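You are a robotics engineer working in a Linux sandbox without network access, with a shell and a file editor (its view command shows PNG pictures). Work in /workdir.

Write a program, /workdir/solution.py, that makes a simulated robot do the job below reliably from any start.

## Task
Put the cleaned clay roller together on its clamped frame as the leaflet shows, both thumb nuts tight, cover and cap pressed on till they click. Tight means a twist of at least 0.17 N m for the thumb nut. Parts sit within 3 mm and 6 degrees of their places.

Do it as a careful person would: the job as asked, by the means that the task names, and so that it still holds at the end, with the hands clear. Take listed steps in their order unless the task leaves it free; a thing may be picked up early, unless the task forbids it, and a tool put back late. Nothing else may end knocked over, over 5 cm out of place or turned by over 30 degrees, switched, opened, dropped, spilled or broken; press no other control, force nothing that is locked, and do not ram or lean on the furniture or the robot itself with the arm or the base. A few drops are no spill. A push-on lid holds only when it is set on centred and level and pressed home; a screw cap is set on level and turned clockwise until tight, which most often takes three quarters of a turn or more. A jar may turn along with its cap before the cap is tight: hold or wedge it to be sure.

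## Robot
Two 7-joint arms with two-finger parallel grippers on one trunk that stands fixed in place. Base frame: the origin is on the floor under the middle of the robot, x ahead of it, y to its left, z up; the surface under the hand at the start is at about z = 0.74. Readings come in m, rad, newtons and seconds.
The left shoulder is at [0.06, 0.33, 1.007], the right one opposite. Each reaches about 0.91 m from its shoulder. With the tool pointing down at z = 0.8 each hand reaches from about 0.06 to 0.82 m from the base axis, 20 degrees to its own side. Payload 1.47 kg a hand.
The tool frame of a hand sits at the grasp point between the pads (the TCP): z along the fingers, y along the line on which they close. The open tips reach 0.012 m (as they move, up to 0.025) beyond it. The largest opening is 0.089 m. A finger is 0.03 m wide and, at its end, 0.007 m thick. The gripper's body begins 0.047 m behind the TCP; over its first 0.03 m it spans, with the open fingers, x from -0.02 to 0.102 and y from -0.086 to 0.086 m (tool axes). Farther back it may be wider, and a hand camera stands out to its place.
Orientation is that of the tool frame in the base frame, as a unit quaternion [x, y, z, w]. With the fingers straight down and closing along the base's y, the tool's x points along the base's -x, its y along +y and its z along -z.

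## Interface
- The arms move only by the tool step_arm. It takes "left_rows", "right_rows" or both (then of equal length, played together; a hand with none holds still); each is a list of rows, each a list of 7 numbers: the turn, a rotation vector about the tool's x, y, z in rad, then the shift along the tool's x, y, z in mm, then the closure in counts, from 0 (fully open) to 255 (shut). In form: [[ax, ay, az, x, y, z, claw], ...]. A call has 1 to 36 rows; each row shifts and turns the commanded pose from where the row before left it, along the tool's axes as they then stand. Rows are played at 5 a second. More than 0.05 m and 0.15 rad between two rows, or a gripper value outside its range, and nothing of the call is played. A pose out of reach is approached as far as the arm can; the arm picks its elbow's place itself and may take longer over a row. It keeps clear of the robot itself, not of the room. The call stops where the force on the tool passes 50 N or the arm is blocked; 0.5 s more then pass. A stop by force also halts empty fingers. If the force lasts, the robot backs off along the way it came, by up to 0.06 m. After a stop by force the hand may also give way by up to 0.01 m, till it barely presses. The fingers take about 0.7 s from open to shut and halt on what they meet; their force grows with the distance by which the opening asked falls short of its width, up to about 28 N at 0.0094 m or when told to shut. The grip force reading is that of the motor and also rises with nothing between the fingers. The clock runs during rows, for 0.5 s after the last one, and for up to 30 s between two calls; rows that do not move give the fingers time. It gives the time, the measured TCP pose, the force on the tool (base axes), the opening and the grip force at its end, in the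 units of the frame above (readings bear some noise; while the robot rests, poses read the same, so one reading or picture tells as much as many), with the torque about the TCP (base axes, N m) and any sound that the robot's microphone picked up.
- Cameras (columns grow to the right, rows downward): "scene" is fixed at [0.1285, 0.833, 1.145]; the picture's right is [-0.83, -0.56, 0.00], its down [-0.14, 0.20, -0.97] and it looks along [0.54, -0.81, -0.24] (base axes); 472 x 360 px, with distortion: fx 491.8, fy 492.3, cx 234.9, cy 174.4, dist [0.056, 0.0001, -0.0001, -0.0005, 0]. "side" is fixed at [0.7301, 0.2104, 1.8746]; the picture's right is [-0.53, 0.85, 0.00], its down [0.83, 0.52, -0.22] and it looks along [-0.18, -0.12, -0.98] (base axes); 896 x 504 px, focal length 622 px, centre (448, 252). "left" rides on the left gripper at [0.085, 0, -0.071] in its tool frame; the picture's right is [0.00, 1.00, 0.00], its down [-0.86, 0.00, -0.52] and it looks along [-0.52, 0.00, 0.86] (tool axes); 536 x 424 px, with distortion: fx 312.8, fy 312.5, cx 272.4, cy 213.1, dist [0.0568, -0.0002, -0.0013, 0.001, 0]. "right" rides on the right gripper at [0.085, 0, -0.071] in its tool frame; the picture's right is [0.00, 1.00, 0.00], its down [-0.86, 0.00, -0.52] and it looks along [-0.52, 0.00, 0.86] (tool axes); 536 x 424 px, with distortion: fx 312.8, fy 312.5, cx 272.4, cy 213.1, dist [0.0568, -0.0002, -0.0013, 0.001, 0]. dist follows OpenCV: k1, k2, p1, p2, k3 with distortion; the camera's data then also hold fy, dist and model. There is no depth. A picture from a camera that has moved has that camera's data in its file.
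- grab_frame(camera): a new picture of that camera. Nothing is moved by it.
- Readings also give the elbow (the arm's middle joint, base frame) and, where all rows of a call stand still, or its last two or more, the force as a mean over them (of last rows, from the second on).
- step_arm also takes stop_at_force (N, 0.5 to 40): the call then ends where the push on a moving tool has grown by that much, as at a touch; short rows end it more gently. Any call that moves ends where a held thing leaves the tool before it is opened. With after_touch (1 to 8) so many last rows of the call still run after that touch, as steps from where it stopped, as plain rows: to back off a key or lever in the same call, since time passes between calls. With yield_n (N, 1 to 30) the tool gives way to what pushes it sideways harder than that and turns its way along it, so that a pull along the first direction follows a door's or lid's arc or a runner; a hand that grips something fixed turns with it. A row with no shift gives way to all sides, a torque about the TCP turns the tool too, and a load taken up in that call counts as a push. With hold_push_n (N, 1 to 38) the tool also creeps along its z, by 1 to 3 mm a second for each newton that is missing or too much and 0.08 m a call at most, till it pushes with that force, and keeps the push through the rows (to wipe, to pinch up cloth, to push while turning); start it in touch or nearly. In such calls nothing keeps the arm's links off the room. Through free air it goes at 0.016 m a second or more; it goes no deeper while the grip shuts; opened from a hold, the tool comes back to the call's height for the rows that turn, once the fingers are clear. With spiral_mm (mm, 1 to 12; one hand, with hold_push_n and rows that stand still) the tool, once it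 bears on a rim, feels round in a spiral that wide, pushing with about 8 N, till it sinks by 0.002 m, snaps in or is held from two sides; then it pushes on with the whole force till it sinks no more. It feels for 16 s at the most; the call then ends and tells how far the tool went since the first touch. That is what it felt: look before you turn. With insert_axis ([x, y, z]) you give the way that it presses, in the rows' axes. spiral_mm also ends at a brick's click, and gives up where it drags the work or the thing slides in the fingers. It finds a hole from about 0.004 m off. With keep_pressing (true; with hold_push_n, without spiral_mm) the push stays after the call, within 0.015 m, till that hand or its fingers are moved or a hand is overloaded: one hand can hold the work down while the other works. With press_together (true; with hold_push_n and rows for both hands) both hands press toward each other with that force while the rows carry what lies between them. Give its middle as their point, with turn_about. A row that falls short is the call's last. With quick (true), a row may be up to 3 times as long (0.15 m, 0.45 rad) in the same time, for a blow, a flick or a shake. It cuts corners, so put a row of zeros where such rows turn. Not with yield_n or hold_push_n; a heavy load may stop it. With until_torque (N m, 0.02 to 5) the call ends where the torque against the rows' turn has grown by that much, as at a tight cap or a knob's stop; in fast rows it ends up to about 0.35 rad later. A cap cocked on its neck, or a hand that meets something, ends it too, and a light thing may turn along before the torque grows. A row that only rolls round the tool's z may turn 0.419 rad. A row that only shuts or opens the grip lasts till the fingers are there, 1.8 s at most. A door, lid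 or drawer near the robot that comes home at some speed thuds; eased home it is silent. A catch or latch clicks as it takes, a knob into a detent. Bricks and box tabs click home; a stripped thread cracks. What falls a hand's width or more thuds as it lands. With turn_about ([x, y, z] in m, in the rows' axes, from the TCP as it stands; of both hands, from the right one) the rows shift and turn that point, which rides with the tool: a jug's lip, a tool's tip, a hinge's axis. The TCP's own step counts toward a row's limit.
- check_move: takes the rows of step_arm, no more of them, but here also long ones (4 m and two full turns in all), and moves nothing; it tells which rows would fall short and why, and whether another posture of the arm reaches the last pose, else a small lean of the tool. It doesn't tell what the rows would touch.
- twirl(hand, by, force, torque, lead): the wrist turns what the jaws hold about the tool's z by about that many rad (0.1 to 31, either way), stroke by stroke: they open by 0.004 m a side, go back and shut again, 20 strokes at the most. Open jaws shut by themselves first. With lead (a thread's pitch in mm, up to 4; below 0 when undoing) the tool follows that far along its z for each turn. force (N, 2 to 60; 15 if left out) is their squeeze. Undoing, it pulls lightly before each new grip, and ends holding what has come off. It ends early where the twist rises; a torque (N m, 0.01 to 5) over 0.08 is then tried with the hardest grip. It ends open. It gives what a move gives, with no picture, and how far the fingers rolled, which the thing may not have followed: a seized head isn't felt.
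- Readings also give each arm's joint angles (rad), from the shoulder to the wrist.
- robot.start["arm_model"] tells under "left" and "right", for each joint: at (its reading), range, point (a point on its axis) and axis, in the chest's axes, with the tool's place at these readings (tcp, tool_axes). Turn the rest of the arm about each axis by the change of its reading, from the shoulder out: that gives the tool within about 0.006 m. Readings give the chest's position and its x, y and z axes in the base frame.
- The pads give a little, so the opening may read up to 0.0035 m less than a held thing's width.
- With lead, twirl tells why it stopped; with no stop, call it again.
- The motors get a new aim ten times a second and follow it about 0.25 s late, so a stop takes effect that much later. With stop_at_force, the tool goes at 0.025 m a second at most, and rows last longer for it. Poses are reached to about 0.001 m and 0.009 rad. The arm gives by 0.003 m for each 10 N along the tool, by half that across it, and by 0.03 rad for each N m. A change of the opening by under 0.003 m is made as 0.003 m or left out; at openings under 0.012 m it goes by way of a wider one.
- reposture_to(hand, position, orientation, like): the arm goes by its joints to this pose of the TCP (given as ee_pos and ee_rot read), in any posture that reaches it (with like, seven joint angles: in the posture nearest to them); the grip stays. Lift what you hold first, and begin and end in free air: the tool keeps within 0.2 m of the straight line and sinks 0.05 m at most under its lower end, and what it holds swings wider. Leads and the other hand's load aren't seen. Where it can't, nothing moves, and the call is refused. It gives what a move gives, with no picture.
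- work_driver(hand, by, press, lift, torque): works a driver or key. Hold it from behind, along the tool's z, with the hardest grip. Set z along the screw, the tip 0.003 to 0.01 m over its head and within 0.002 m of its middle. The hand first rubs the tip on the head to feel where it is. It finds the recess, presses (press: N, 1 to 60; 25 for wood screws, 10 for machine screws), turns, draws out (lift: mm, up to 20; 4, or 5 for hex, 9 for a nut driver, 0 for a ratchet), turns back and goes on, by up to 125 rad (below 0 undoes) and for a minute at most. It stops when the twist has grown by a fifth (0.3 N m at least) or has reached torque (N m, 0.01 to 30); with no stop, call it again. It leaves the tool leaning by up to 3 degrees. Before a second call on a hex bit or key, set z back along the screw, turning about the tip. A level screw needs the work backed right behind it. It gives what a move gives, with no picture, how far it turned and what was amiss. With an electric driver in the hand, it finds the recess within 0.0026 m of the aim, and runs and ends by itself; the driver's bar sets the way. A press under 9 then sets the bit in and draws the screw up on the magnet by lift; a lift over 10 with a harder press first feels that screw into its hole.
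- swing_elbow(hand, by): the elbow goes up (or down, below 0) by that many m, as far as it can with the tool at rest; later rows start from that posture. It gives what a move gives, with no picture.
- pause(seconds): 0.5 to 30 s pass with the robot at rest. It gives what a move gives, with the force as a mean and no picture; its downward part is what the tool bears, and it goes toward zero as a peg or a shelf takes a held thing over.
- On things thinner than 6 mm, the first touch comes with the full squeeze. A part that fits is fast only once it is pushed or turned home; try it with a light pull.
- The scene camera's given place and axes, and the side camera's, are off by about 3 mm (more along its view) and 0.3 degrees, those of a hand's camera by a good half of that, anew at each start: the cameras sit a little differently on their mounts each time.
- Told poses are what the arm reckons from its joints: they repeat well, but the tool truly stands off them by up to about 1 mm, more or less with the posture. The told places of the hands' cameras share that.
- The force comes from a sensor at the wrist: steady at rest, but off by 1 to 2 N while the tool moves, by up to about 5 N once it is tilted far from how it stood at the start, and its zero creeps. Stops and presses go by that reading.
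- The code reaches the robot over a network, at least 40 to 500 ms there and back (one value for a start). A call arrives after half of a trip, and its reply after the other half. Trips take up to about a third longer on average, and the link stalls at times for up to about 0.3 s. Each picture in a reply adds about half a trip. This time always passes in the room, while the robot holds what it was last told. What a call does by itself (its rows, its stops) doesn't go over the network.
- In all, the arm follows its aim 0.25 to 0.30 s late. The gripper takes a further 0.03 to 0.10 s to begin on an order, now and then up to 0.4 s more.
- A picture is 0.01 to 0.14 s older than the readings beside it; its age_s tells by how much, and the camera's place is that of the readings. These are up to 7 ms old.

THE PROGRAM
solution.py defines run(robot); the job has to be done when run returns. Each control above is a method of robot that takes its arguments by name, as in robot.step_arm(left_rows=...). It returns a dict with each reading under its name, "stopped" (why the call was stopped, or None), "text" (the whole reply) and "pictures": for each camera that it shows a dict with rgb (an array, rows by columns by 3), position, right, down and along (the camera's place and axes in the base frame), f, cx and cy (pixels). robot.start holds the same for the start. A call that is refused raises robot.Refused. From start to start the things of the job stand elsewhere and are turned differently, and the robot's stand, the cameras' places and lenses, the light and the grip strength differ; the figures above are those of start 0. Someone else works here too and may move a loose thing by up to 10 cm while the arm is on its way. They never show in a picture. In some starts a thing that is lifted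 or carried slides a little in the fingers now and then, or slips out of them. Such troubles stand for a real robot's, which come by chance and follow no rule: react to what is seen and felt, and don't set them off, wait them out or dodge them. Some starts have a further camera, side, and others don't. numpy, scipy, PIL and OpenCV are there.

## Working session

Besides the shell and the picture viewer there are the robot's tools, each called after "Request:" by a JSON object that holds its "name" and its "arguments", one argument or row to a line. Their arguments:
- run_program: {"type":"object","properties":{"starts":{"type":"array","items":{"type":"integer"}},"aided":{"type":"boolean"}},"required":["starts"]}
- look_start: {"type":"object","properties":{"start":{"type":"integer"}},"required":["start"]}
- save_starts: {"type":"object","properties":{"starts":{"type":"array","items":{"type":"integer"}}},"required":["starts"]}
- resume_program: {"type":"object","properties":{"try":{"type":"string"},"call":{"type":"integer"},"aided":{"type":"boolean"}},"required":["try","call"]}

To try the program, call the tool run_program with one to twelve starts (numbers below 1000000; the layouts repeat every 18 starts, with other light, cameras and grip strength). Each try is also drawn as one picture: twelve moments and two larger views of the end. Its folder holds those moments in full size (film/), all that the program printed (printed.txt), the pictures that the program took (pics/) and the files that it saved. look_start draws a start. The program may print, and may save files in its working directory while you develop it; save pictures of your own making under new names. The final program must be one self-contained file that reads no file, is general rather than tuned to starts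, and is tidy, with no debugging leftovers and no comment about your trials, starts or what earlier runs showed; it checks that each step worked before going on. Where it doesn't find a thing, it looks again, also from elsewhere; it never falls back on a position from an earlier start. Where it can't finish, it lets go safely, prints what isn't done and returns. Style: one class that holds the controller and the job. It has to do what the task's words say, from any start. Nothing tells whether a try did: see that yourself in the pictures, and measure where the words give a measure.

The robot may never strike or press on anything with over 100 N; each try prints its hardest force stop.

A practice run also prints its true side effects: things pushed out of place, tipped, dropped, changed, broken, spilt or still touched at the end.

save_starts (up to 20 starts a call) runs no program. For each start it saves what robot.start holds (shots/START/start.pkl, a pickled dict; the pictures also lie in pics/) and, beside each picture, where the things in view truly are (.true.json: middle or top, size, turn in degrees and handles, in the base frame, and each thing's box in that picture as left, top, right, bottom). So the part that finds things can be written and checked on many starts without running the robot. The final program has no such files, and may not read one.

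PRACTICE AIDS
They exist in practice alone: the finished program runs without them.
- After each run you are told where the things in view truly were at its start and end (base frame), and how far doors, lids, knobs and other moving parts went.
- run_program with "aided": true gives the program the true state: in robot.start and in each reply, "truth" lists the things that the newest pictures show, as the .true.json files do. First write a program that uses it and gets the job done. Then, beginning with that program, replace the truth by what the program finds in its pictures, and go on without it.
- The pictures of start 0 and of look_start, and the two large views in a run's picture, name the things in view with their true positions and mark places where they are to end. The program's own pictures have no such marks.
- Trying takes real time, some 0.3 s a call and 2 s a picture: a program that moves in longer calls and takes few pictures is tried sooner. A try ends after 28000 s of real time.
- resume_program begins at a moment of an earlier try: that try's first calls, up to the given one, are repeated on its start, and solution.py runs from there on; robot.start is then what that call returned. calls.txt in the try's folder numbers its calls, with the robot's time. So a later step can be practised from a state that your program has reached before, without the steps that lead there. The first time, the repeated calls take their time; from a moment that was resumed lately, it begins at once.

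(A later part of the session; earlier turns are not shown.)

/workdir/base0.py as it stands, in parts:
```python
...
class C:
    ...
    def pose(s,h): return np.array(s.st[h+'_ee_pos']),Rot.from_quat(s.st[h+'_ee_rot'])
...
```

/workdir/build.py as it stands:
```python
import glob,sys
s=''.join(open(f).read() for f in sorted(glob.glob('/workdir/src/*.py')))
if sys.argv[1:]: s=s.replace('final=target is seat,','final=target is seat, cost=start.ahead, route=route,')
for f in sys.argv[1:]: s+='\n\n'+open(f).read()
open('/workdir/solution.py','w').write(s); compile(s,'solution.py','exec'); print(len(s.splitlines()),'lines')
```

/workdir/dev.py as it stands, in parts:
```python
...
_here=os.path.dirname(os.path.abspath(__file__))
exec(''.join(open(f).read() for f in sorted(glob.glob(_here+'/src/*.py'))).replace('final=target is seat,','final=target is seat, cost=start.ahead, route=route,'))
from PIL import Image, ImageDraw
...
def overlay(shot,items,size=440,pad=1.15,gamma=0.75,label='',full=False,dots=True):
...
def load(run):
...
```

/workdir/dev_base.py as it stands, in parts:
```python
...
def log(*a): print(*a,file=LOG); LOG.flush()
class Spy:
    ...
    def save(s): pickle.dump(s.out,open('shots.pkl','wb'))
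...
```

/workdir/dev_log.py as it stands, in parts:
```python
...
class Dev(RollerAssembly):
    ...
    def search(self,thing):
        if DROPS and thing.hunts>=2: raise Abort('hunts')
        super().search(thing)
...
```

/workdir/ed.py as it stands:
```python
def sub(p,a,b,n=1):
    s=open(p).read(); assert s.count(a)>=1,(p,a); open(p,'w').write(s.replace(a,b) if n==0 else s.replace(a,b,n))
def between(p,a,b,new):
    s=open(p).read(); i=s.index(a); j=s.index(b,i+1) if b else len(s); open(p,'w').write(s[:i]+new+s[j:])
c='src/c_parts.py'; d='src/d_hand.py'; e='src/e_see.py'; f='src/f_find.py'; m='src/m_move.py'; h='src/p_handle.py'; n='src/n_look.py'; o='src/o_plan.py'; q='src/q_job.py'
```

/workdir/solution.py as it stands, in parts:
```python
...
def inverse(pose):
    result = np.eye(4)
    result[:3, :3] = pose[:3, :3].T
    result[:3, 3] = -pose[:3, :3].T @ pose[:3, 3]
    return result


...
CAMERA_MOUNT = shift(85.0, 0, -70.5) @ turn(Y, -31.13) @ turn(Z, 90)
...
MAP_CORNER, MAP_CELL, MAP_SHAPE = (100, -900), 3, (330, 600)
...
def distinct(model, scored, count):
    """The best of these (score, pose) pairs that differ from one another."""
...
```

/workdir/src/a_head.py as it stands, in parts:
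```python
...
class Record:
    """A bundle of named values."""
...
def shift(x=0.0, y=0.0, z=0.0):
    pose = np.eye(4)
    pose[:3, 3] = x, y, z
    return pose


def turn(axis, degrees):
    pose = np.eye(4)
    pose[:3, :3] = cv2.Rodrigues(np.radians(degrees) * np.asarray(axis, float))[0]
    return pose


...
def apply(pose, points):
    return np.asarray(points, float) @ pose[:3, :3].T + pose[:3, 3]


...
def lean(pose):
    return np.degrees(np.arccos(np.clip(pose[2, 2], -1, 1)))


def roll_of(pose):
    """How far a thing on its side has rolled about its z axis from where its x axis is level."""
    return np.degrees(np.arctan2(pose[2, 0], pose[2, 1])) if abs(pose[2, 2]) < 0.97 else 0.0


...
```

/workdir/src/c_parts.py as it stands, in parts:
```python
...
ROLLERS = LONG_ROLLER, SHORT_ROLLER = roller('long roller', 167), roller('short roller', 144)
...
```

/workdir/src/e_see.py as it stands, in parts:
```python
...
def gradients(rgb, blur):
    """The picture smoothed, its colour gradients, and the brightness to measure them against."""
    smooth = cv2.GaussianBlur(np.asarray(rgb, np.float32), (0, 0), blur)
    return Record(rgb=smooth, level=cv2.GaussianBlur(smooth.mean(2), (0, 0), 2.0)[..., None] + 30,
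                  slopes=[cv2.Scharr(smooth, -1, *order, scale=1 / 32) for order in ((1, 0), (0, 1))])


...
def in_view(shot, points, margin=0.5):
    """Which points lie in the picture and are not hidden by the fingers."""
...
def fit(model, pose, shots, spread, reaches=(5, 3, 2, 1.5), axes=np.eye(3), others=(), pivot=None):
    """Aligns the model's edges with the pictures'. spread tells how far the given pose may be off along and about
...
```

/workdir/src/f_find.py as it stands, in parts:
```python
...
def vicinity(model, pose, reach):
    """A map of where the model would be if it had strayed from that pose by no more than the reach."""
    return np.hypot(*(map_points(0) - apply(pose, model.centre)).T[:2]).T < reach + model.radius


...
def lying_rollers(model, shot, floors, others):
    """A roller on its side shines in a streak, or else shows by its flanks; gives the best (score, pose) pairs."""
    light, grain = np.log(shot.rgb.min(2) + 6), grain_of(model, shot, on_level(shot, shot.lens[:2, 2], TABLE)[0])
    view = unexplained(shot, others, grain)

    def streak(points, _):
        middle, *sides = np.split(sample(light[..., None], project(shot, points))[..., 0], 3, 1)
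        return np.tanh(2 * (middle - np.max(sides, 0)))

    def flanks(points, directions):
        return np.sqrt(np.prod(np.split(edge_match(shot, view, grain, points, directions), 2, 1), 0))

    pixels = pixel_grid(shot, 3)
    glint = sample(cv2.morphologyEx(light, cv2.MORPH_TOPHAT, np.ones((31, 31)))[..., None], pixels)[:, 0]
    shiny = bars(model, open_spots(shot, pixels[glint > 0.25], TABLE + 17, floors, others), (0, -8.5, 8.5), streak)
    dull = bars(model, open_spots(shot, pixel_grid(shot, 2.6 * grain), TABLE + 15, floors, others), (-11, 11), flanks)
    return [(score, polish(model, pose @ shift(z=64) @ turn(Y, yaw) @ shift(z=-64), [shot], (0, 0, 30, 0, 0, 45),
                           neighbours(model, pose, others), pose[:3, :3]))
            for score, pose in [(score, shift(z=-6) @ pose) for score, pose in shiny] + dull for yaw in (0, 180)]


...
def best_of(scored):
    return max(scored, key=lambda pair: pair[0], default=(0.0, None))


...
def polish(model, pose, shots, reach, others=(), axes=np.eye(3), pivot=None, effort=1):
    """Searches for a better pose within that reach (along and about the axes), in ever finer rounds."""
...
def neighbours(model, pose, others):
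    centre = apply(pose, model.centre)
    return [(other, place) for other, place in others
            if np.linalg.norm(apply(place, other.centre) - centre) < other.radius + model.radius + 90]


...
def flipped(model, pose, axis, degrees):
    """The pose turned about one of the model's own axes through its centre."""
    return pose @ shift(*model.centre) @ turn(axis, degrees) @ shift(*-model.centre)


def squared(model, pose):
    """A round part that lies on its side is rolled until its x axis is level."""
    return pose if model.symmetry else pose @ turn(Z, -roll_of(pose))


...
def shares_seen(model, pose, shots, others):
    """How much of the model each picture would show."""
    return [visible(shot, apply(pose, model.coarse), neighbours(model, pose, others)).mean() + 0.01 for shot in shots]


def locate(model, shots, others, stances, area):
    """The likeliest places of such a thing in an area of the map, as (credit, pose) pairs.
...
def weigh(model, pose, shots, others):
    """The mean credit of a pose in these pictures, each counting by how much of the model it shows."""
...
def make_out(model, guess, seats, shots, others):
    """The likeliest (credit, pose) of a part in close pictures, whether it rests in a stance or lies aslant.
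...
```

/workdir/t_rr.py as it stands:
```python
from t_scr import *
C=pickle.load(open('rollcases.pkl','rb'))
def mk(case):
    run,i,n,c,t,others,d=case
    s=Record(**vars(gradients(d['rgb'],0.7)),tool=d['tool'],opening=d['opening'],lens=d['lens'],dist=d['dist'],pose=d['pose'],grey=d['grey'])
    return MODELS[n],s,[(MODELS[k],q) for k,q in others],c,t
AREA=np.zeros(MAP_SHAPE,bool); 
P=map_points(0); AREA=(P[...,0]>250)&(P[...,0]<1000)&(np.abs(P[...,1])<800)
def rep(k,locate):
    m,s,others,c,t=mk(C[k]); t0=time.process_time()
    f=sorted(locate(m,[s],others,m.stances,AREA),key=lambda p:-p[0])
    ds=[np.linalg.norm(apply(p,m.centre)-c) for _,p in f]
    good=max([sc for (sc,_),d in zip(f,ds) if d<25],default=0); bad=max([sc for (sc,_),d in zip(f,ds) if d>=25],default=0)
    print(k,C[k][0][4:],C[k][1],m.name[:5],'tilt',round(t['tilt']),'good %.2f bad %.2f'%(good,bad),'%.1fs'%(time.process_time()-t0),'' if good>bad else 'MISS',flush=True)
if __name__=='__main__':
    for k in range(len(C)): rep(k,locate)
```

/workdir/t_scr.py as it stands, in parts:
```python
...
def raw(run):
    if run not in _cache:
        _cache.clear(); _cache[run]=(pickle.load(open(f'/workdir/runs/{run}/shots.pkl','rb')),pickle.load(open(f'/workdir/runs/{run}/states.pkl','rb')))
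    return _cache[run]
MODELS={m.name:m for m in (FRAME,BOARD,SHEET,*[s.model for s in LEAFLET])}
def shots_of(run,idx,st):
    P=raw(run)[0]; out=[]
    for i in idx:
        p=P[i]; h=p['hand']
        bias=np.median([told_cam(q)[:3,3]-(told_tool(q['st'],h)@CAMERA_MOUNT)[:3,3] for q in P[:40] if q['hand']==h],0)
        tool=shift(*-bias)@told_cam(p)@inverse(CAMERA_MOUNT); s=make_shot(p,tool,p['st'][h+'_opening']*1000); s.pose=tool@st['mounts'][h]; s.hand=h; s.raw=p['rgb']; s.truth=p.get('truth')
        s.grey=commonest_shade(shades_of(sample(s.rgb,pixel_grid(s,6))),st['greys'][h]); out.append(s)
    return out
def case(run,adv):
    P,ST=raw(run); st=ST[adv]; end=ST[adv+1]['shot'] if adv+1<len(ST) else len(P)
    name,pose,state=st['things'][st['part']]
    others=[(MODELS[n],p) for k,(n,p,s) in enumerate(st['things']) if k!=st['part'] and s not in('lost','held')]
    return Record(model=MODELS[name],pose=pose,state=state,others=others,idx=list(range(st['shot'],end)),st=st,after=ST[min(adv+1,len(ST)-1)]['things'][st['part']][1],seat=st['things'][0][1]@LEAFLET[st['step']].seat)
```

View /workdir/runs/033_start332/film.png

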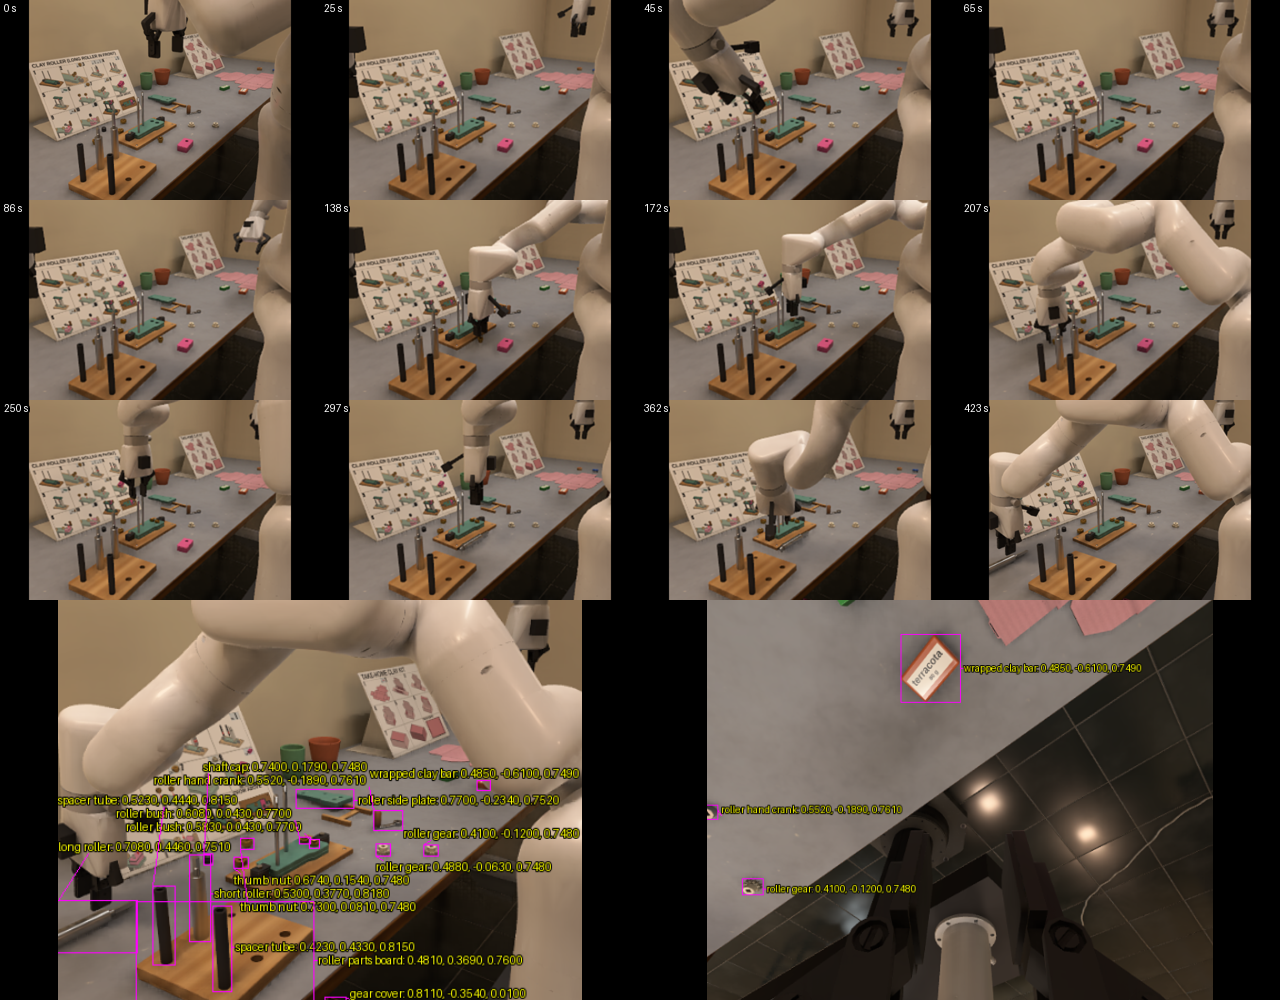

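```bash
cd /workdir && export OMP_NUM_THREADS=1 PYTHONPATH=.:$PYTHONPATH; cat > t_v323.py <<'E'
from t_rr import *
run='033_start323'; P,ST=raw(run); ims=[]
for adv,idx in ((4,(29,30,31)),(5,(49,50,51))):
    c=case(run,adv); m=c.model; S=shots_of(run,idx,c.st)
    t=[t for t in S[-1].truth if t['name']==m.name][0]; print(t)
    best=[]
    for yaw in range(0,360,4):
        T=shift(*np.array(t['centre'])*1000)@turn(Z,yaw)@turn(X,t['tilt'])@shift(*-m.centre)
        best.append((weigh(m,T,S,c.others),T))
    T=best_of(best)[1]; out=[]
    for r in range(0,90,15):
        p=fit(m,T@turn(Z,r),S,(1,1,1,1,1,1),others=neighbours(m,T,c.others))[0]; out.append((weigh(m,p,S,c.others),p))
    print([round(s,2) for s,_ in out],T[:3,2]); p=best_of(out)[1]; print([round(weigh(m,p,[s],c.others),2) for s in S],shares_seen(m,p,S,c.others))
    ims+=[overlay(s,[(m,p)],size=500,pad=1.5,dots=False) for s in S]
Image.fromarray(np.vstack([np.hstack(ims[i:i+3]) for i in (0,3)])).save('pics/rv.png')
E
python3 t_v323.py
```

```text
{'name': 'long roller', 'centre': [0.711, -0.013, 0.766], 'size': [0.022, 0.022, 0.167], 'yaw': 147.0, 'tilt': 106, 'foot_top_z': [0.732, 0.8]}
[np.float64(0.53), np.float64(0.51), np.float64(0.49), np.float64(0.49), np.float64(0.47), np.float64(0.5)] [ 0.79692206 -0.53753072 -0.27563736]
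[np.float64(0.18), np.float64(0.56), np.float64(0.53)] [np.float64(0.21522388059701494), np.float64(0.9614925373134329), np.float64(0.9876119402985075)]
{'name': 'long roller', 'centre': [0.711, -0.013, 0.766], 'size': [0.022, 0.022, 0.167], 'yaw': 147.0, 'tilt': 106, 'foot_top_z': [0.732, 0.8]}
[np.float64(0.48), np.float64(0.44), np.float64(0.43), np.float64(0.42), np.float64(0.42), np.float64(0.44)] [ 0.79692206 -0.53753072 -0.27563736]
[np.float64(0.51), np.float64(0.46), np.float64(0.47)] [np.float64(0.9913432835820896), np.float64(0.9801492537313433), np.float64(0.9726865671641791)]
```

View /workdir/pics/rv.png

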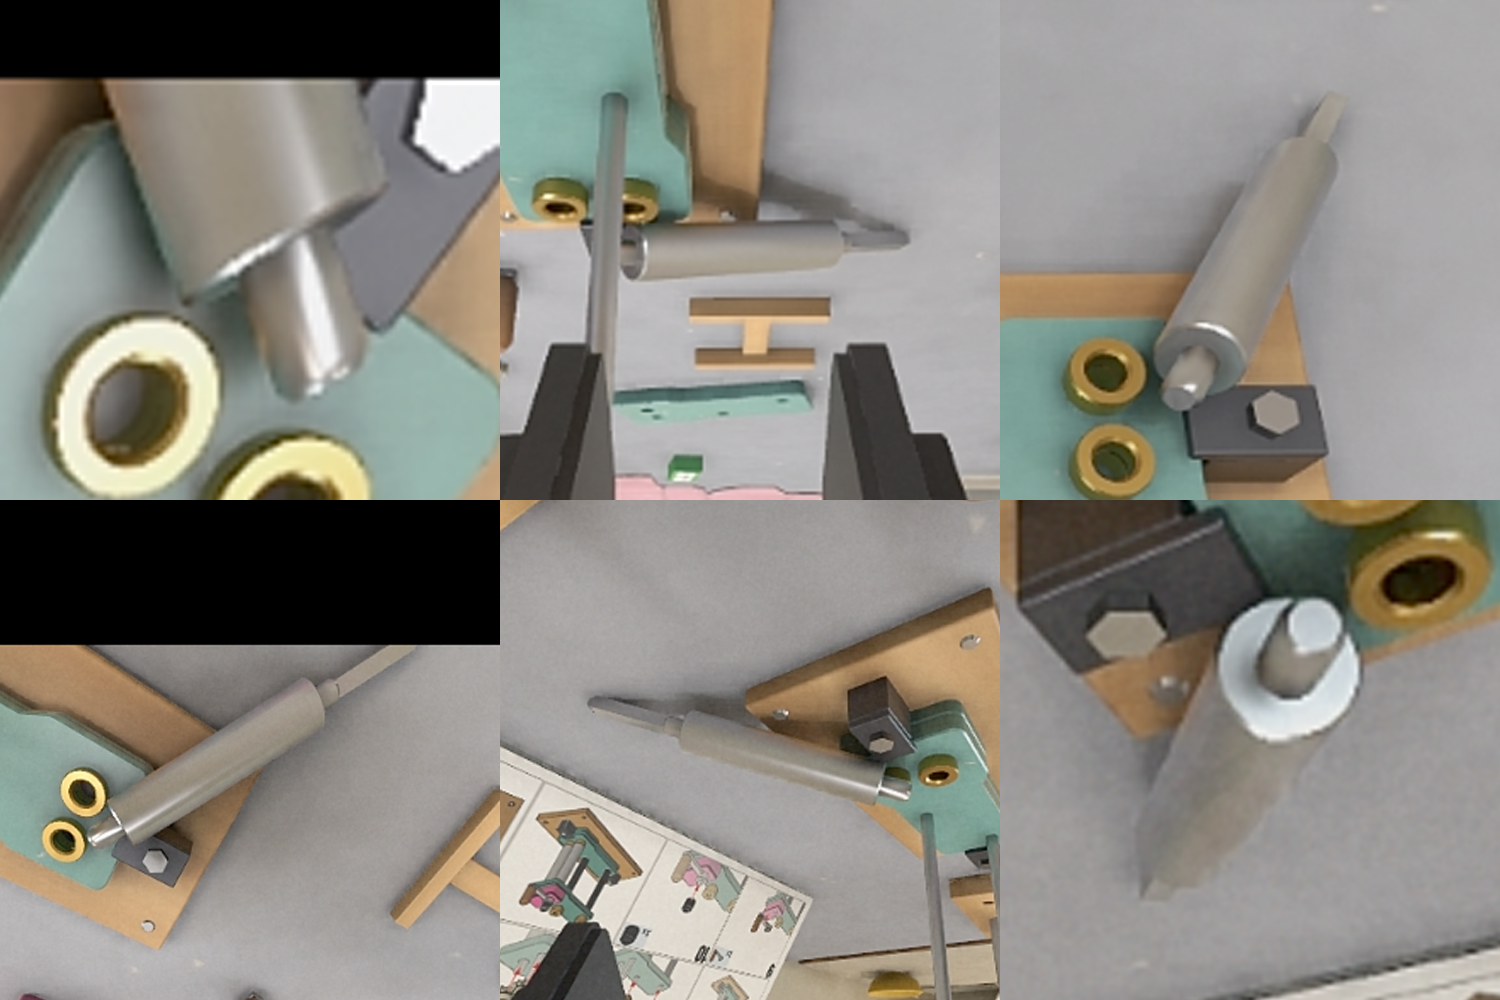

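```bash
cd /workdir && export OMP_NUM_THREADS=1 PYTHONPATH=.:$PYTHONPATH; cat > mk_rs.py <<'E'
from t_rr import *
import glob,re
out=[]
def pack(s): return dict(rgb=s.raw,tool=s.tool,opening=s.opening,pose=s.pose,grey=s.grey,lens=s.lens,dist=s.dist)
for run in [p.split('/')[1] for p in sorted(glob.glob('runs/*/states.pkl')) if p.split('/')[1]>='019']:
    L=open(f'runs/{run}/log.txt').read()
    if not re.search(r'scrutiny \w+ roller|roller (lost|doubtful)',L): continue
    P,ST=raw(run)
    for a,st in enumerate(ST):
        c=case(run,a)
        if c.model not in ROLLERS or c.state not in('doubtful','lost') or len(c.idx)<3: continue
        S=shots_of(run,c.idx[-3:],st); m=c.model
        ts=[t for s in S for t in s.truth or [] if t['name']==m.name]
        if not ts: continue
        t=ts[-1]; cen=np.array(t['centre'])*1000
        if sum(in_view(s,cen[None])[0] for s in S)<2 or max(np.linalg.norm(s.pose[:3,3]-cen) for s in S)>450: continue
        g=c.pose
        if c.state=='lost':
            O=[s for s in shots_of(run,c.idx[:-3],st) if in_view(s,cen[None])[0]][:3]
            f=[p for s in O[-1:] for p in locate(m,[s],c.others,m.stances,AREA&vicinity(m,shift(*cen-m.centre),30))]
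            g=best_of(f)[1]
            if g is None: print(run,a,'no guess'); continue
        out.append((run,a,m.name,g,t,[(o.name,q) for o,q in c.others],[pack(s) for s in S],c.seat)); print(len(out)-1,run,a,c.state,t['centre'],t['tilt'],flush=True)
pickle.dump(out,open('rollscr.pkl','wb'))
E
python3 mk_rs.py
```

```text
0 019_start43 7 lost [0.423, 0.048, 0.762] 103
1 019_start43 9 doubtful [0.424, 0.046, 0.751] 90
2 019_start49 6 lost [0.714, 0.227, 0.751] 90
3 019_start49 7 doubtful [0.714, 0.227, 0.751] 90
4 019_start49 8 lost [0.714, 0.227, 0.751] 90
5 019_start49 11 doubtful [0.69, 0.069, 0.76] 103
6 019_start49 12 lost [0.69, 0.069, 0.76] 103
7 019_start49 20 lost [0.69, 0.069, 0.76] 103
8 019_start50 13 lost [0.567, 0.116, 0.751] 90
9 019_start50 15 doubtful [0.5, 0.333, 0.751] 90
10 019_start50 18 lost [0.813, 0.184, 0.751] 90
11 019_start50 26 lost [0.813, 0.184, 0.751] 90
12 019_start51 5 doubtful [0.607, -0.107, 0.835] 0
13 019_start52 3 lost [0.483, -0.224, 0.751] 90
14 019_start52 5 doubtful [0.74, -0.316, 0.751] 90
15 019_start52 6 lost [0.74, -0.316, 0.751] 90
16 019_start52 8 doubtful [0.537, -0.445, 0.751] 90
17 019_start52 10 doubtful [0.542, -0.444, 0.751] 90
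18 019_start52 12 doubtful [0.536, -0.444, 0.751] 90
19 019_start52 14 doubtful [0.54, -0.442, 0.751] 90
20 019_start52 16 doubtful [0.53, -0.436, 0.751] 90
21 019_start52 22 lost [0.584, -0.37, 0.751] 90
22 019_start52 24 doubtful [0.581, -0.375, 0.751] 90
23 019_start52 26 doubtful [0.576, -0.371, 0.751] 90
24 019_start52 34 lost [0.576, -0.371, 0.751] 90
25 019_start52 36 doubtful [0.569, -0.38, 0.751] 90
26 019_start52 38 doubtful [0.569, -0.38, 0.751] 90
27 019_start52 40 doubtful [0.568, -0.387, 0.751] 90
28 021_start301 6 lost [0.613, 0.459, 0.751] 90
29 021_start306 4 lost [0.685, 0.111, 0.751] 90
30 021_start307 5 lost [0.502, 0.082, 0.751] 90
31 021_start307 8 doubtful [0.491, 0.354, 0.818] 0
32 021_start307 10 lost [0.491, 0.354, 0.818] 0
33 021_start308 9 lost [0.677, 0.32, 0.772] 90
34 021_start308 13 lost [0.731, 0.249, 0.751] 90
35 021_start308 16 lost [0.74, 0.426, 0.833] 0
36 022_start300 8 lost [0.373, 0.061, 0.751] 90
37 022_start300 11 lost [0.482, 0.225, 0.818] 0
38 022_start304 4 lost [0.631, 0.111, 0.818] 0
39 022_start305 4 lost [0.488, 0.171, 0.751] 90
40 022_start305 7 lost [0.658, 0.043, 0.835] 0
41 022_start308 3 lost [0.689, 0.328, 0.772] 90
42 022_start308 6 lost [0.764, 0.227, 0.751] 90
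43 022_start308 8 doubtful [0.52, 0.312, 0.751] 90
44 022_start311 4 lost [0.548, 0.197, 0.751] 90
45 033_start320 3 lost [0.593, 0.0, 0.763] 90
46 033_start323 4 lost [0.711, -0.013, 0.766] 106
47 033_start323 5 lost [0.711, -0.013, 0.766] 106
48 033_start326 3 lost [0.593, 0.078, 0.773] 71
49 033_start329 3 lost [0.359, -0.041, 0.751] 90
50 033_start332 3 lost [0.523, 0.132, 0.751] 90
51 033_start335 5 lost [0.449, 0.274, 0.751] 90
```

```bash
cd /workdir && cp final_025.txt solution.py && ls -la rollscr.pkl && diff -rq src src_bak033; grep -n "def make_out" -A24 src/f_find.py
```

```text
-rw-r--r-- 1 agent agent 106554526 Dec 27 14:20 rollscr.pkl
389:def make_out(model, guess, seats, shots, others):
390-    """The likeliest (credit, pose) of a part in close pictures, whether it rests in a stance or lies aslant.
391-    Of poses with like credits, that one wins which accounts for more edges."""
392-
393-    def evidence(pair):
394-        near = neighbours(model, pair[1], others)
395-        outlines = [in_sight(facing_edges, model, pair[1], shot, near)[3] for shot in shots]
396-        return pair[0] * np.sum(1 + np.concatenate(outlines)) ** 0.75
397-
398-    guesses = [guess, *seats] + [flipped(model, guess, X, 180)] * (INVERTED in model.stances)
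399-    found = [examine(model, pose, shots, others, 5) for pose in guesses]
400-    found += locate(model, shots, others, model.stances, vicinity(model, guess, 50))
401-    scored = [(weigh(model, pose, shots, others), pose) for _, pose in distinct(model, found, 5)]
402-    reach = np.array([5, 5, 8] + [min(700 / model.radius, 35)] * 3)
403-    for count in (4, 2):
404-        for _, pose in distinct(model, scored, count):
405-            near = neighbours(model, pose, others)
406-            for scale, effort in ((1, 10 - count), (0.6, 3), (0.3, 2)):
407-                pose = polish(model, pose, shots, scale * reach, near, effort=effort)
408-            for yaw in (0, 30, 60) if model in ROLLERS else model.twins:
409-                twin = fit(model, flipped(model, pose, Z, yaw), shots, (2, 2, 2, 5, 5, 5), others=near)[0]
410-                scored.append((0.9 * weigh(model, twin, shots, near), squared(model, twin)))
411-    return max(scored, key=evidence)
412-
413-
```

```bash
cd /workdir && export OMP_NUM_THREADS=1 PYTHONPATH=.:$PYTHONPATH; cat > /tmp/e4.py <<'E'
from ed import *
sub(f,'''            for yaw in (0, 30, 60) if model in ROLLERS else model.twins:
                twin = fit(model, flipped(model, pose, Z, yaw), shots, (2, 2, 2, 5, 5, 5), others=near)[0]
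''','''            for twin in lookalikes(model, pose):
                twin = fit(model, twin, shots, (2, 2, 2, 5, 5, 5), others=near)[0]
''')
sub(f,'''def squared(model, pose):''','''def end_for_end(pose, degrees=180):
    """A roller's pose turned about the middle of its body."""
    return pose @ shift(z=64) @ turn(Y, degrees) @ shift(z=-64)


def lookalikes(model, pose):
    """The poses in which the model looks much as it does in this one."""
    if model not in ROLLERS:
        return [flipped(model, pose, Z, yaw) for yaw in model.twins]
    return [end @ turn(Z, roll) for end in [pose] + [end_for_end(pose)] * (lean(pose) > 45) for roll in (0, 30, 60)]


def squared(model, pose):''')
sub(f,'''def end_for_end(pose, degrees=180):
    """A roller's pose turned about the middle of its body."""
    return pose @ shift(z=64) @ turn(Y, degrees) @ shift(z=-64)
''','''def end_for_end(pose):
    """A roller's pose with its body where it is, and its shaft at the other end."""
    return pose @ shift(z=64) @ turn(Y, 180) @ shift(z=-64)
''')
sub(f,'''    return [(score, polish(model, pose @ shift(z=64) @ turn(Y, yaw) @ shift(z=-64), [shot], (0, 0, 30, 0, 0, 45),
                           neighbours(model, pose, others), pose[:3, :3]))
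            for score, pose in [(score, shift(z=-6) @ pose) for score, pose in shiny] + dull for yaw in (0, 180)]
''','''    return [(score, polish(model, end, [shot], (0, 0, 30, 0, 0, 45), neighbours(model, pose, others), pose[:3, :3]))
            for score, pose in [(score, shift(z=-6) @ pose) for score, pose in shiny] + dull
            for end in (pose, end_for_end(pose))]
''')
E
python3 /tmp/e4.py; cat > t_rs.py <<'E'
from t_scr import *
R=pickle.load(open('rollscr.pkl','rb'))
def un(d): return Record(**vars(gradients(d['rgb'],0.7)),tool=d['tool'],opening=d['opening'],lens=d['lens'],dist=d['dist'],pose=d['pose'],grey=d['grey'])
for k in map(int,sys.argv[1:]):
    run,a,n,g,t,others,S,seat=R[k]; m=MODELS[n]; t0=time.process_time()
    sc,p=make_out(m,g,[seat],[un(d) for d in S],[(MODELS[o],q) for o,q in others])
    e=np.linalg.norm(apply(p,m.centre)-np.array(t['centre'])*1000)
    print(k,run,n[:5],'%.2f err %.1f lean %.0f/%d %.0fs'%(sc,e,lean(p),t['tilt'],time.process_time()-t0),'' if e<3 and sc>0.3 else '<<<',flush=True)
E
timeout 420 python3 t_rs.py 46 0 5 45 12 31 33 29 38 2 > /tmp/a0.txt & timeout 420 python3 t_rs.py 47 48 6 7 35 40 41 10 36 50 > /tmp/a1.txt; wait; cat /tmp/a0.txt /tmp/a1.txt
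```

```text
Traceback (most recent call last):
  File "/workdir/t_rs.py", line 6, in <module>
    sc,p=make_out(m,g,[seat],[un(d) for d in S],[(MODELS[o],q) for o,q in others])
         ~~~~~~~~^^^^^^^^^^^^^^^^^^^^^^^^^^^^^^^^^^^^^^^^^^^^^^^^^^^^^^^^^^^^^^^^^
  File "<string>", line 1163, in make_out
  File "<string>", line 1071, in lookalikes
TypeError: can't multiply sequence by non-int of type 'numpy.bool'
Traceback (most recent call last):
  File "/workdir/t_rs.py", line 6, in <module>
    sc,p=make_out(m,g,[seat],[un(d) for d in S],[(MODELS[o],q) for o,q in others])
         ~~~~~~~~^^^^^^^^^^^^^^^^^^^^^^^^^^^^^^^^^^^^^^^^^^^^^^^^^^^^^^^^^^^^^^^^^
  File "<string>", line 1163, in make_out
  File "<string>", line 1071, in lookalikes
TypeError: can't multiply sequence by non-int of type 'numpy.bool'
```

```bash
cd /workdir && export OMP_NUM_THREADS=1 PYTHONPATH=.:$PYTHONPATH; cat > /tmp/e5.py <<'E'
from ed import *
sub(f,'''    return [end @ turn(Z, roll) for end in [pose] + [end_for_end(pose)] * (lean(pose) > 45) for roll in (0, 30, 60)]
''','''    ends = [pose, end_for_end(pose)] if lean(pose) > 45 else [pose]
    return [end @ turn(Z, roll) for end in ends for roll in (0, 30, 60)]
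''')
E
python3 /tmp/e5.py
timeout 420 python3 t_rs.py 46 0 5 45 12 31 33 29 38 2 > /tmp/a0.txt & timeout 420 python3 t_rs.py 47 48 6 7 35 40 41 10 36 50 > /tmp/a1.txt; wait; cat /tmp/a0.txt /tmp/a1.txt
```

```text
46 033_start323 long  0.48 err 0.6 lean 106/106 33s 
0 019_start43 long  0.47 err 0.7 lean 103/103 36s 
5 019_start49 short 0.18 err 172.0 lean 82/103 41s <<<
45 033_start320 long  0.53 err 0.6 lean 90/90 34s 
12 019_start51 short 0.37 err 0.6 lean 0/0 34s 
31 021_start307 short 0.14 err 43.1 lean 0/0 26s <<<
33 021_start308 long  0.56 err 2.1 lean 90/90 32s 
29 021_start306 short 0.54 err 0.4 lean 90/90 32s 
38 022_start304 short 0.14 err 56.9 lean 89/0 32s <<<
2 019_start49 short 0.53 err 1.0 lean 89/90 20s 
47 033_start323 long  0.43 err 0.5 lean 106/106 41s 
48 033_start326 long  0.49 err 1.5 lean 71/71 39s 
6 019_start49 short 0.37 err 183.4 lean 110/103 38s <<<
7 019_start49 short 0.52 err 0.6 lean 103/103 32s 
35 021_start308 short 0.31 err 119.1 lean 93/0 23s <<<
40 022_start305 short 0.41 err 0.2 lean 0/0 37s 
41 022_start308 long  0.53 err 2.0 lean 89/90 33s 
10 019_start50 short 0.41 err 14.6 lean 89/90 28s <<<
36 022_start300 long  0.35 err 0.5 lean 90/90 36s 
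50 033_start332 long  0.47 err 1.5 lean 89/90 36s 
```

```bash
cd /workdir && export OMP_NUM_THREADS=1 PYTHONPATH=.:$PYTHONPATH; sed -i "s#_here+'/src/\*.py'#_here+'/'+os.environ.get('SRC','src')+'/*.py'#" dev.py; SRC=src_bak025 timeout 200 python3 t_rs.py 10 6 35 31 > /tmp/a0.txt &
cat > t_rs2.py <<'E'
import sys; ks=sys.argv[1:]; sys.argv=sys.argv[:1]
exec(open('t_rs.py').read())
import dev
ims=[]; w=dev.weigh
for k in map(int,ks):
    run,a,n,g,t,others,S,seat=R[k]; m=MODELS[n]; SS=[un(d) for d in S]; cen=np.array(t['centre'])*1000
    print(k,'guess err',np.linalg.norm(apply(g,m.centre)-cen).round())
    def spy(model,pose,shots,others):
        r=w(model,pose,shots,others)
        if r>0.33: print('  %.2f err %.0f'%(r,np.linalg.norm(apply(pose,m.centre)-cen)),pose[:3,2].round(2),round(roll_of(pose)))
        return r
    dev.weigh=spy
    sc,p=make_out(m,g,[seat],SS,[(MODELS[o],q) for o,q in others])
    for s,d in zip(SS,S): s.raw=d['rgb']; ims.append(overlay(s,[(m,p)],size=450,pad=1.6,label=str(k)))
Image.fromarray(np.vstack([np.hstack(ims[i:i+3]) for i in range(0,len(ims),3)])).save('pics/rv.png')
E
python3 t_rs2.py 10 6; wait; echo OLD; cat /tmp/a0.txt
```

```text
10 guess err 4.0
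  0.38 err 2 [-0.02 -1.   -0.01] -45
  0.41 err 15 [0.01 1.   0.02] -30
  0.36 err 5 [-0.07 -1.    0.02] 14
  0.39 err 15 [0.02 1.   0.03] -30
  0.41 err 15 [0.02 1.   0.02] -1
  0.40 err 15 [0.01 1.   0.02] 30
  0.42 err 2 [-0.02 -1.   -0.01] 30
  0.43 err 2 [-0.02 -1.   -0.02] 61
  0.45 err 2 [-0.02 -1.   -0.01] 90
6 guess err 29.0
  0.35 err 169 [ 0.86 -0.43  0.27] -44
  0.36 err 169 [ 0.86 -0.43  0.28] -15
  0.35 err 169 [ 0.86 -0.43  0.27] 16
  0.38 err 169 [ 0.86 -0.35  0.37] -18
  0.38 err 169 [ 0.86 -0.35  0.37] 12
  0.38 err 169 [ 0.86 -0.36  0.36] 43
  0.36 err 183 [-0.86  0.36 -0.35] 17
  0.36 err 183 [-0.86  0.37 -0.35] 48
  0.41 err 183 [-0.86  0.37 -0.34] 77
OLD
10 019_start50 short 0.38 err 2.0 lean 90/90 19s 
6 019_start49 short 0.35 err 168.4 lean 68/103 25s <<<
35 021_start308 short 0.33 err 176.8 lean 87/0 16s <<<
31 021_start307 short 0.14 err 43.1 lean 0/0 14s <<<
```

View /workdir/pics/rv.png

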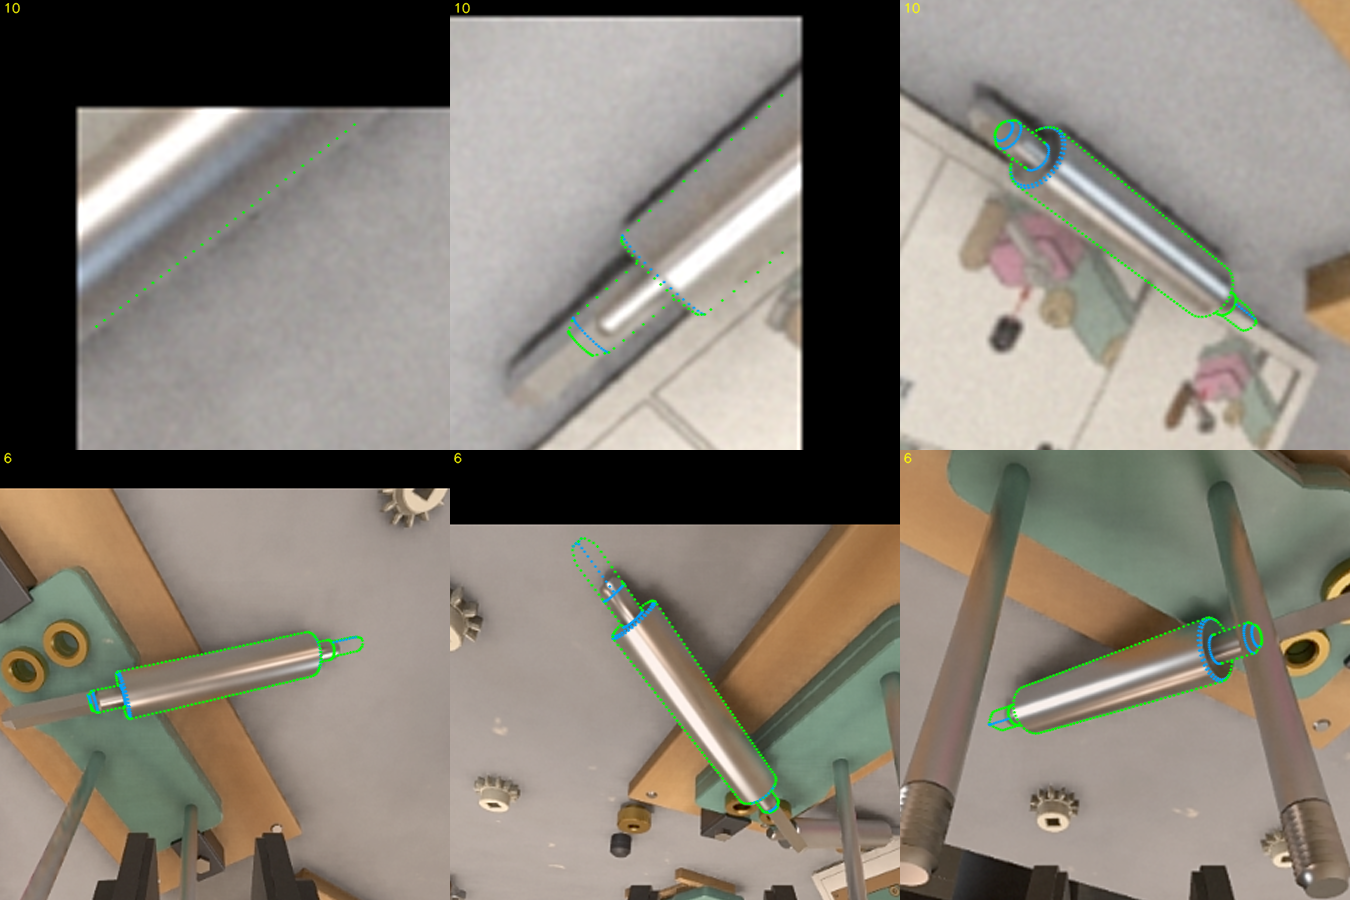

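```bash
cd /workdir && export OMP_NUM_THREADS=1 PYTHONPATH=.:$PYTHONPATH; cat > /tmp/e6.py <<'E'
from ed import *
sub(f,'''    for count in (4, 2):
        for _, pose in distinct(model, scored, count):''','''    trust = 1 if model in ROLLERS else 0.9  # other parts seldom come to lie aslant
    for count in (4, 2):
        for _, pose in distinct(model, scored, count):''')
sub(f,'scored.append((0.9 * weigh(model, twin, shots, near)','scored.append((trust * weigh(model, twin, shots, near)')
E
python3 /tmp/e6.py; python3 t_rs.py 10 46 > /tmp/a0.txt & python3 t_rs.py 47 12 > /tmp/a1.txt; wait; cat /tmp/a0.txt /tmp/a1.txt; python3 build.py && python3 t_lint.py; cp solution.py final_034.txt; rm -rf src_bak034; cp -r src src_bak034; diff final_025.txt final_034.txt
```

```text
10 019_start50 short 0.45 err 2.4 lean 91/90 28s 
46 033_start323 long  0.54 err 0.6 lean 106/106 34s 
47 033_start323 long  0.48 err 0.5 lean 106/106 41s 
12 019_start51 short 0.38 err 0.8 lean 1/0 35s 
2066 lines
unused top ['run']
unused methods ['__init__']
unused methods []
unused methods ['__init__']
unused fields set()
unread attrs set()
long []
264a265
> BEHIND_SHEET = slab(oblong(422, 304), -40, -3, 'paper', (0, 152))
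890,895c891,893
< def streaks(model, shot, floors, others):
<     """A roller on its side shines in a streak between darker flanks; gives the best (score, pose) pairs by that."""
<     light = np.log(shot.rgb.min(2) + 6)
<     pixels = pixel_grid(shot, 3)
<     glint = sample(cv2.morphologyEx(light, cv2.MORPH_TOPHAT, np.ones((31, 31)))[..., None], pixels)[:, 0]
<     spots = open_spots(shot, pixels[glint > 0.25], TABLE + 17, floors, others)
---
> def bars(model, spots, across, rate):
>     """Tries a roller on its side at every heading on these spots; gives the best (score, pose) pairs. rate judges
>     points on lines along it, that far across from its middle; what it finds should end where the roller does."""
899c897
<         grid = np.array(list(itertools.product((0, -8.5, 8.5), [0], along)))
---
>         grid = np.array(list(itertools.product(across, [0], along)))
902,905c900,901
<             pixels = project(shot, grids[spin[lot]] + spots[spot[lot], None])
<             middle, *flanks = np.split(sample(light[..., None], pixels)[..., 0], 3, 1)
<             ridge = np.tanh(2 * (middle - np.max(flanks, 0)))
<             scores[lot] = np.where(np.abs(along) < 50, ridge, -0.5 * np.maximum(ridge, 0)).mean(1)
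---
>             ratings = rate(grids[spin[lot]] + spots[spot[lot], None], spins[spin[lot], None, :3, 2])
>             scores[lot] = np.where(np.abs(along) < 50, ratings, -0.5 * np.maximum(ratings, 0)).mean(1)
908,911c904,938
<     found = [(score, shift(*spots[i] - 6 * Z) @ spins[k] @ shift(z=-64)) for score, i, k in zip(scores, spot, spin)]
<     return [(score, polish(model, pose @ shift(z=64) @ turn(Y, yaw) @ shift(z=-64), [shot], (0, 0, 30, 0, 0, 45),
<                            neighbours(model, pose, others), pose[:3, :3]))
<             for score, pose in distinct(model, found, 3) for yaw in (0, 180)]
---
>     return distinct(model, [(score, shift(*spots[i]) @ spins[k] @ shift(z=-64))
>                             for score, i, k in zip(scores, spot, spin)], 3)
> 
> 
> def unexplained(shot, others, grain):
>     """A blurred view whose gradients are blanked on the leaflet and along the edges of the known things."""
>     view, known = gradients(shot.rgb, grain), np.zeros(shot.rgb.shape[:2], np.uint8)
>     for model, pose in others:
>         points = apply(pose, model.cloud if model is SHEET else in_sight(facing_edges, model, pose, shot)[0])
>         columns, rows = project(shot, points[in_view(shot, points)]).astype(int).T
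>         known[rows, columns] = 1
>     for slope in view.slopes:
>         slope[cv2.dilate(known, np.ones((9, 9))) > 0] = 0
>     return view
> 
> 
> def lying_rollers(model, shot, floors, others):
>     """A roller on its side shines in a streak, or else shows by its flanks; gives the best (score, pose) pairs."""
>     light, grain = np.log(shot.rgb.min(2) + 6), grain_of(model, shot, on_level(shot, shot.lens[:2, 2], TABLE)[0])
>     view = unexplained(shot, others, grain)
> 
>     def streak(points, _):
>         middle, *sides = np.split(sample(light[..., None], project(shot, points))[..., 0], 3, 1)
>         return np.tanh(2 * (middle - np.max(sides, 0)))
> 
>     def flanks(points, directions):
>         return np.sqrt(np.prod(np.split(edge_match(shot, view, grain, points, directions), 2, 1), 0))
> 
>     pixels = pixel_grid(shot, 3)
>     glint = sample(cv2.morphologyEx(light, cv2.MORPH_TOPHAT, np.ones((31, 31)))[..., None], pixels)[:, 0]
>     shiny = bars(model, open_spots(shot, pixels[glint > 0.25], TABLE + 17, floors, others), (0, -8.5, 8.5), streak)
>     dull = bars(model, open_spots(shot, pixel_grid(shot, 2.6 * grain), TABLE + 15, floors, others), (-11, 11), flanks)
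>     return [(score, polish(model, end, [shot], (0, 0, 30, 0, 0, 45), neighbours(model, pose, others), pose[:3, :3]))
>             for score, pose in [(score, shift(z=-6) @ pose) for score, pose in shiny] + dull
>             for end in (pose, end_for_end(pose))]
992,993c1019,1023
<     """How sure (0 to 1) it is that the model stands at this pose, by its edges and its colours."""
<     return support * np.sqrt(colour_match(model, pose, shots, others))
---
>     """How sure (0 to 1) it is that the model stands at this pose, by its edges and its colours.
>     What would reach through the leaflet is more likely a piece of its print."""
>     through = sum(within(BEHIND_SHEET, apply(inverse(place) @ pose, model.coarse)).mean()
>                   for other, place in others if other is SHEET)
>     return support * np.sqrt(colour_match(model, pose, shots, others)) * (1 - through) ** 2
1031a1062,1074
> def end_for_end(pose):
>     """A roller's pose with its body where it is, and its shaft at the other end."""
>     return pose @ shift(z=64) @ turn(Y, 180) @ shift(z=-64)
> 
> 
> def lookalikes(model, pose):
>     """The poses in which the model looks much as it does in this one."""
>     if model not in ROLLERS:
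>         return [flipped(model, pose, Z, yaw) for yaw in model.twins]
>     ends = [pose, end_for_end(pose)] if lean(pose) > 45 else [pose]
>     return [end @ turn(Z, roll) for end in ends for roll in (0, 30, 60)]
> 
> 
1084c1127
<             guesses += (streaks(model, shot, floors, others) if model in ROLLERS
---
>             guesses += (lying_rollers(model, shot, floors, others) if model in ROLLERS
1086c1129,1130
<         found += [examine(model, pose, shots, others, 13) for _, pose in distinct(model, guesses, 5 + len(shots))]
---
>         count = len(shots) + (11 if model in ROLLERS else 5)
>         found += [examine(model, pose, shots, others, 13) for _, pose in distinct(model, guesses, count)]
1114a1159
>     trust = 1 if model in ROLLERS else 0.9  # other parts seldom come to lie aslant
1120,1122c1165,1167
<             for yaw in model.twins:
<                 twin = fit(model, flipped(model, pose, Z, yaw), shots, (2, 2, 2, 5, 5, 5), others=near)[0]
<                 scored.append((0.9 * weigh(model, twin, shots, near), squared(model, twin)))
---
>             for twin in lookalikes(model, pose):
>                 twin = fit(model, twin, shots, (2, 2, 2, 5, 5, 5), others=near)[0]
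>                 scored.append((trust * weigh(model, twin, shots, near), squared(model, twin)))
```

```bash
cd /workdir && export OMP_NUM_THREADS=1 PYTHONPATH=.:$PYTHONPATH; python3 - <<'E'
from t_rr import *
m,s,others,c,t=mk(C[17])
print(len(locate(m,[s],others,m.stances,np.zeros(MAP_SHAPE,bool))), len(locate(m,[s],[],m.stances,AREA)))
far=[(o,shift(y=3000)@q) for o,q in others]; print(len(locate(m,[s],far,m.stances,AREA)))
s.pose=s.pose@turn(X,100); s.tool=s.pose@inverse(CAMERA_MOUNT); print(len(locate(m,[s],others,m.stances,AREA)))
E
cmp solution.py final_034.txt && echo final in place
```

```text
0 5
5
0
final in place
```

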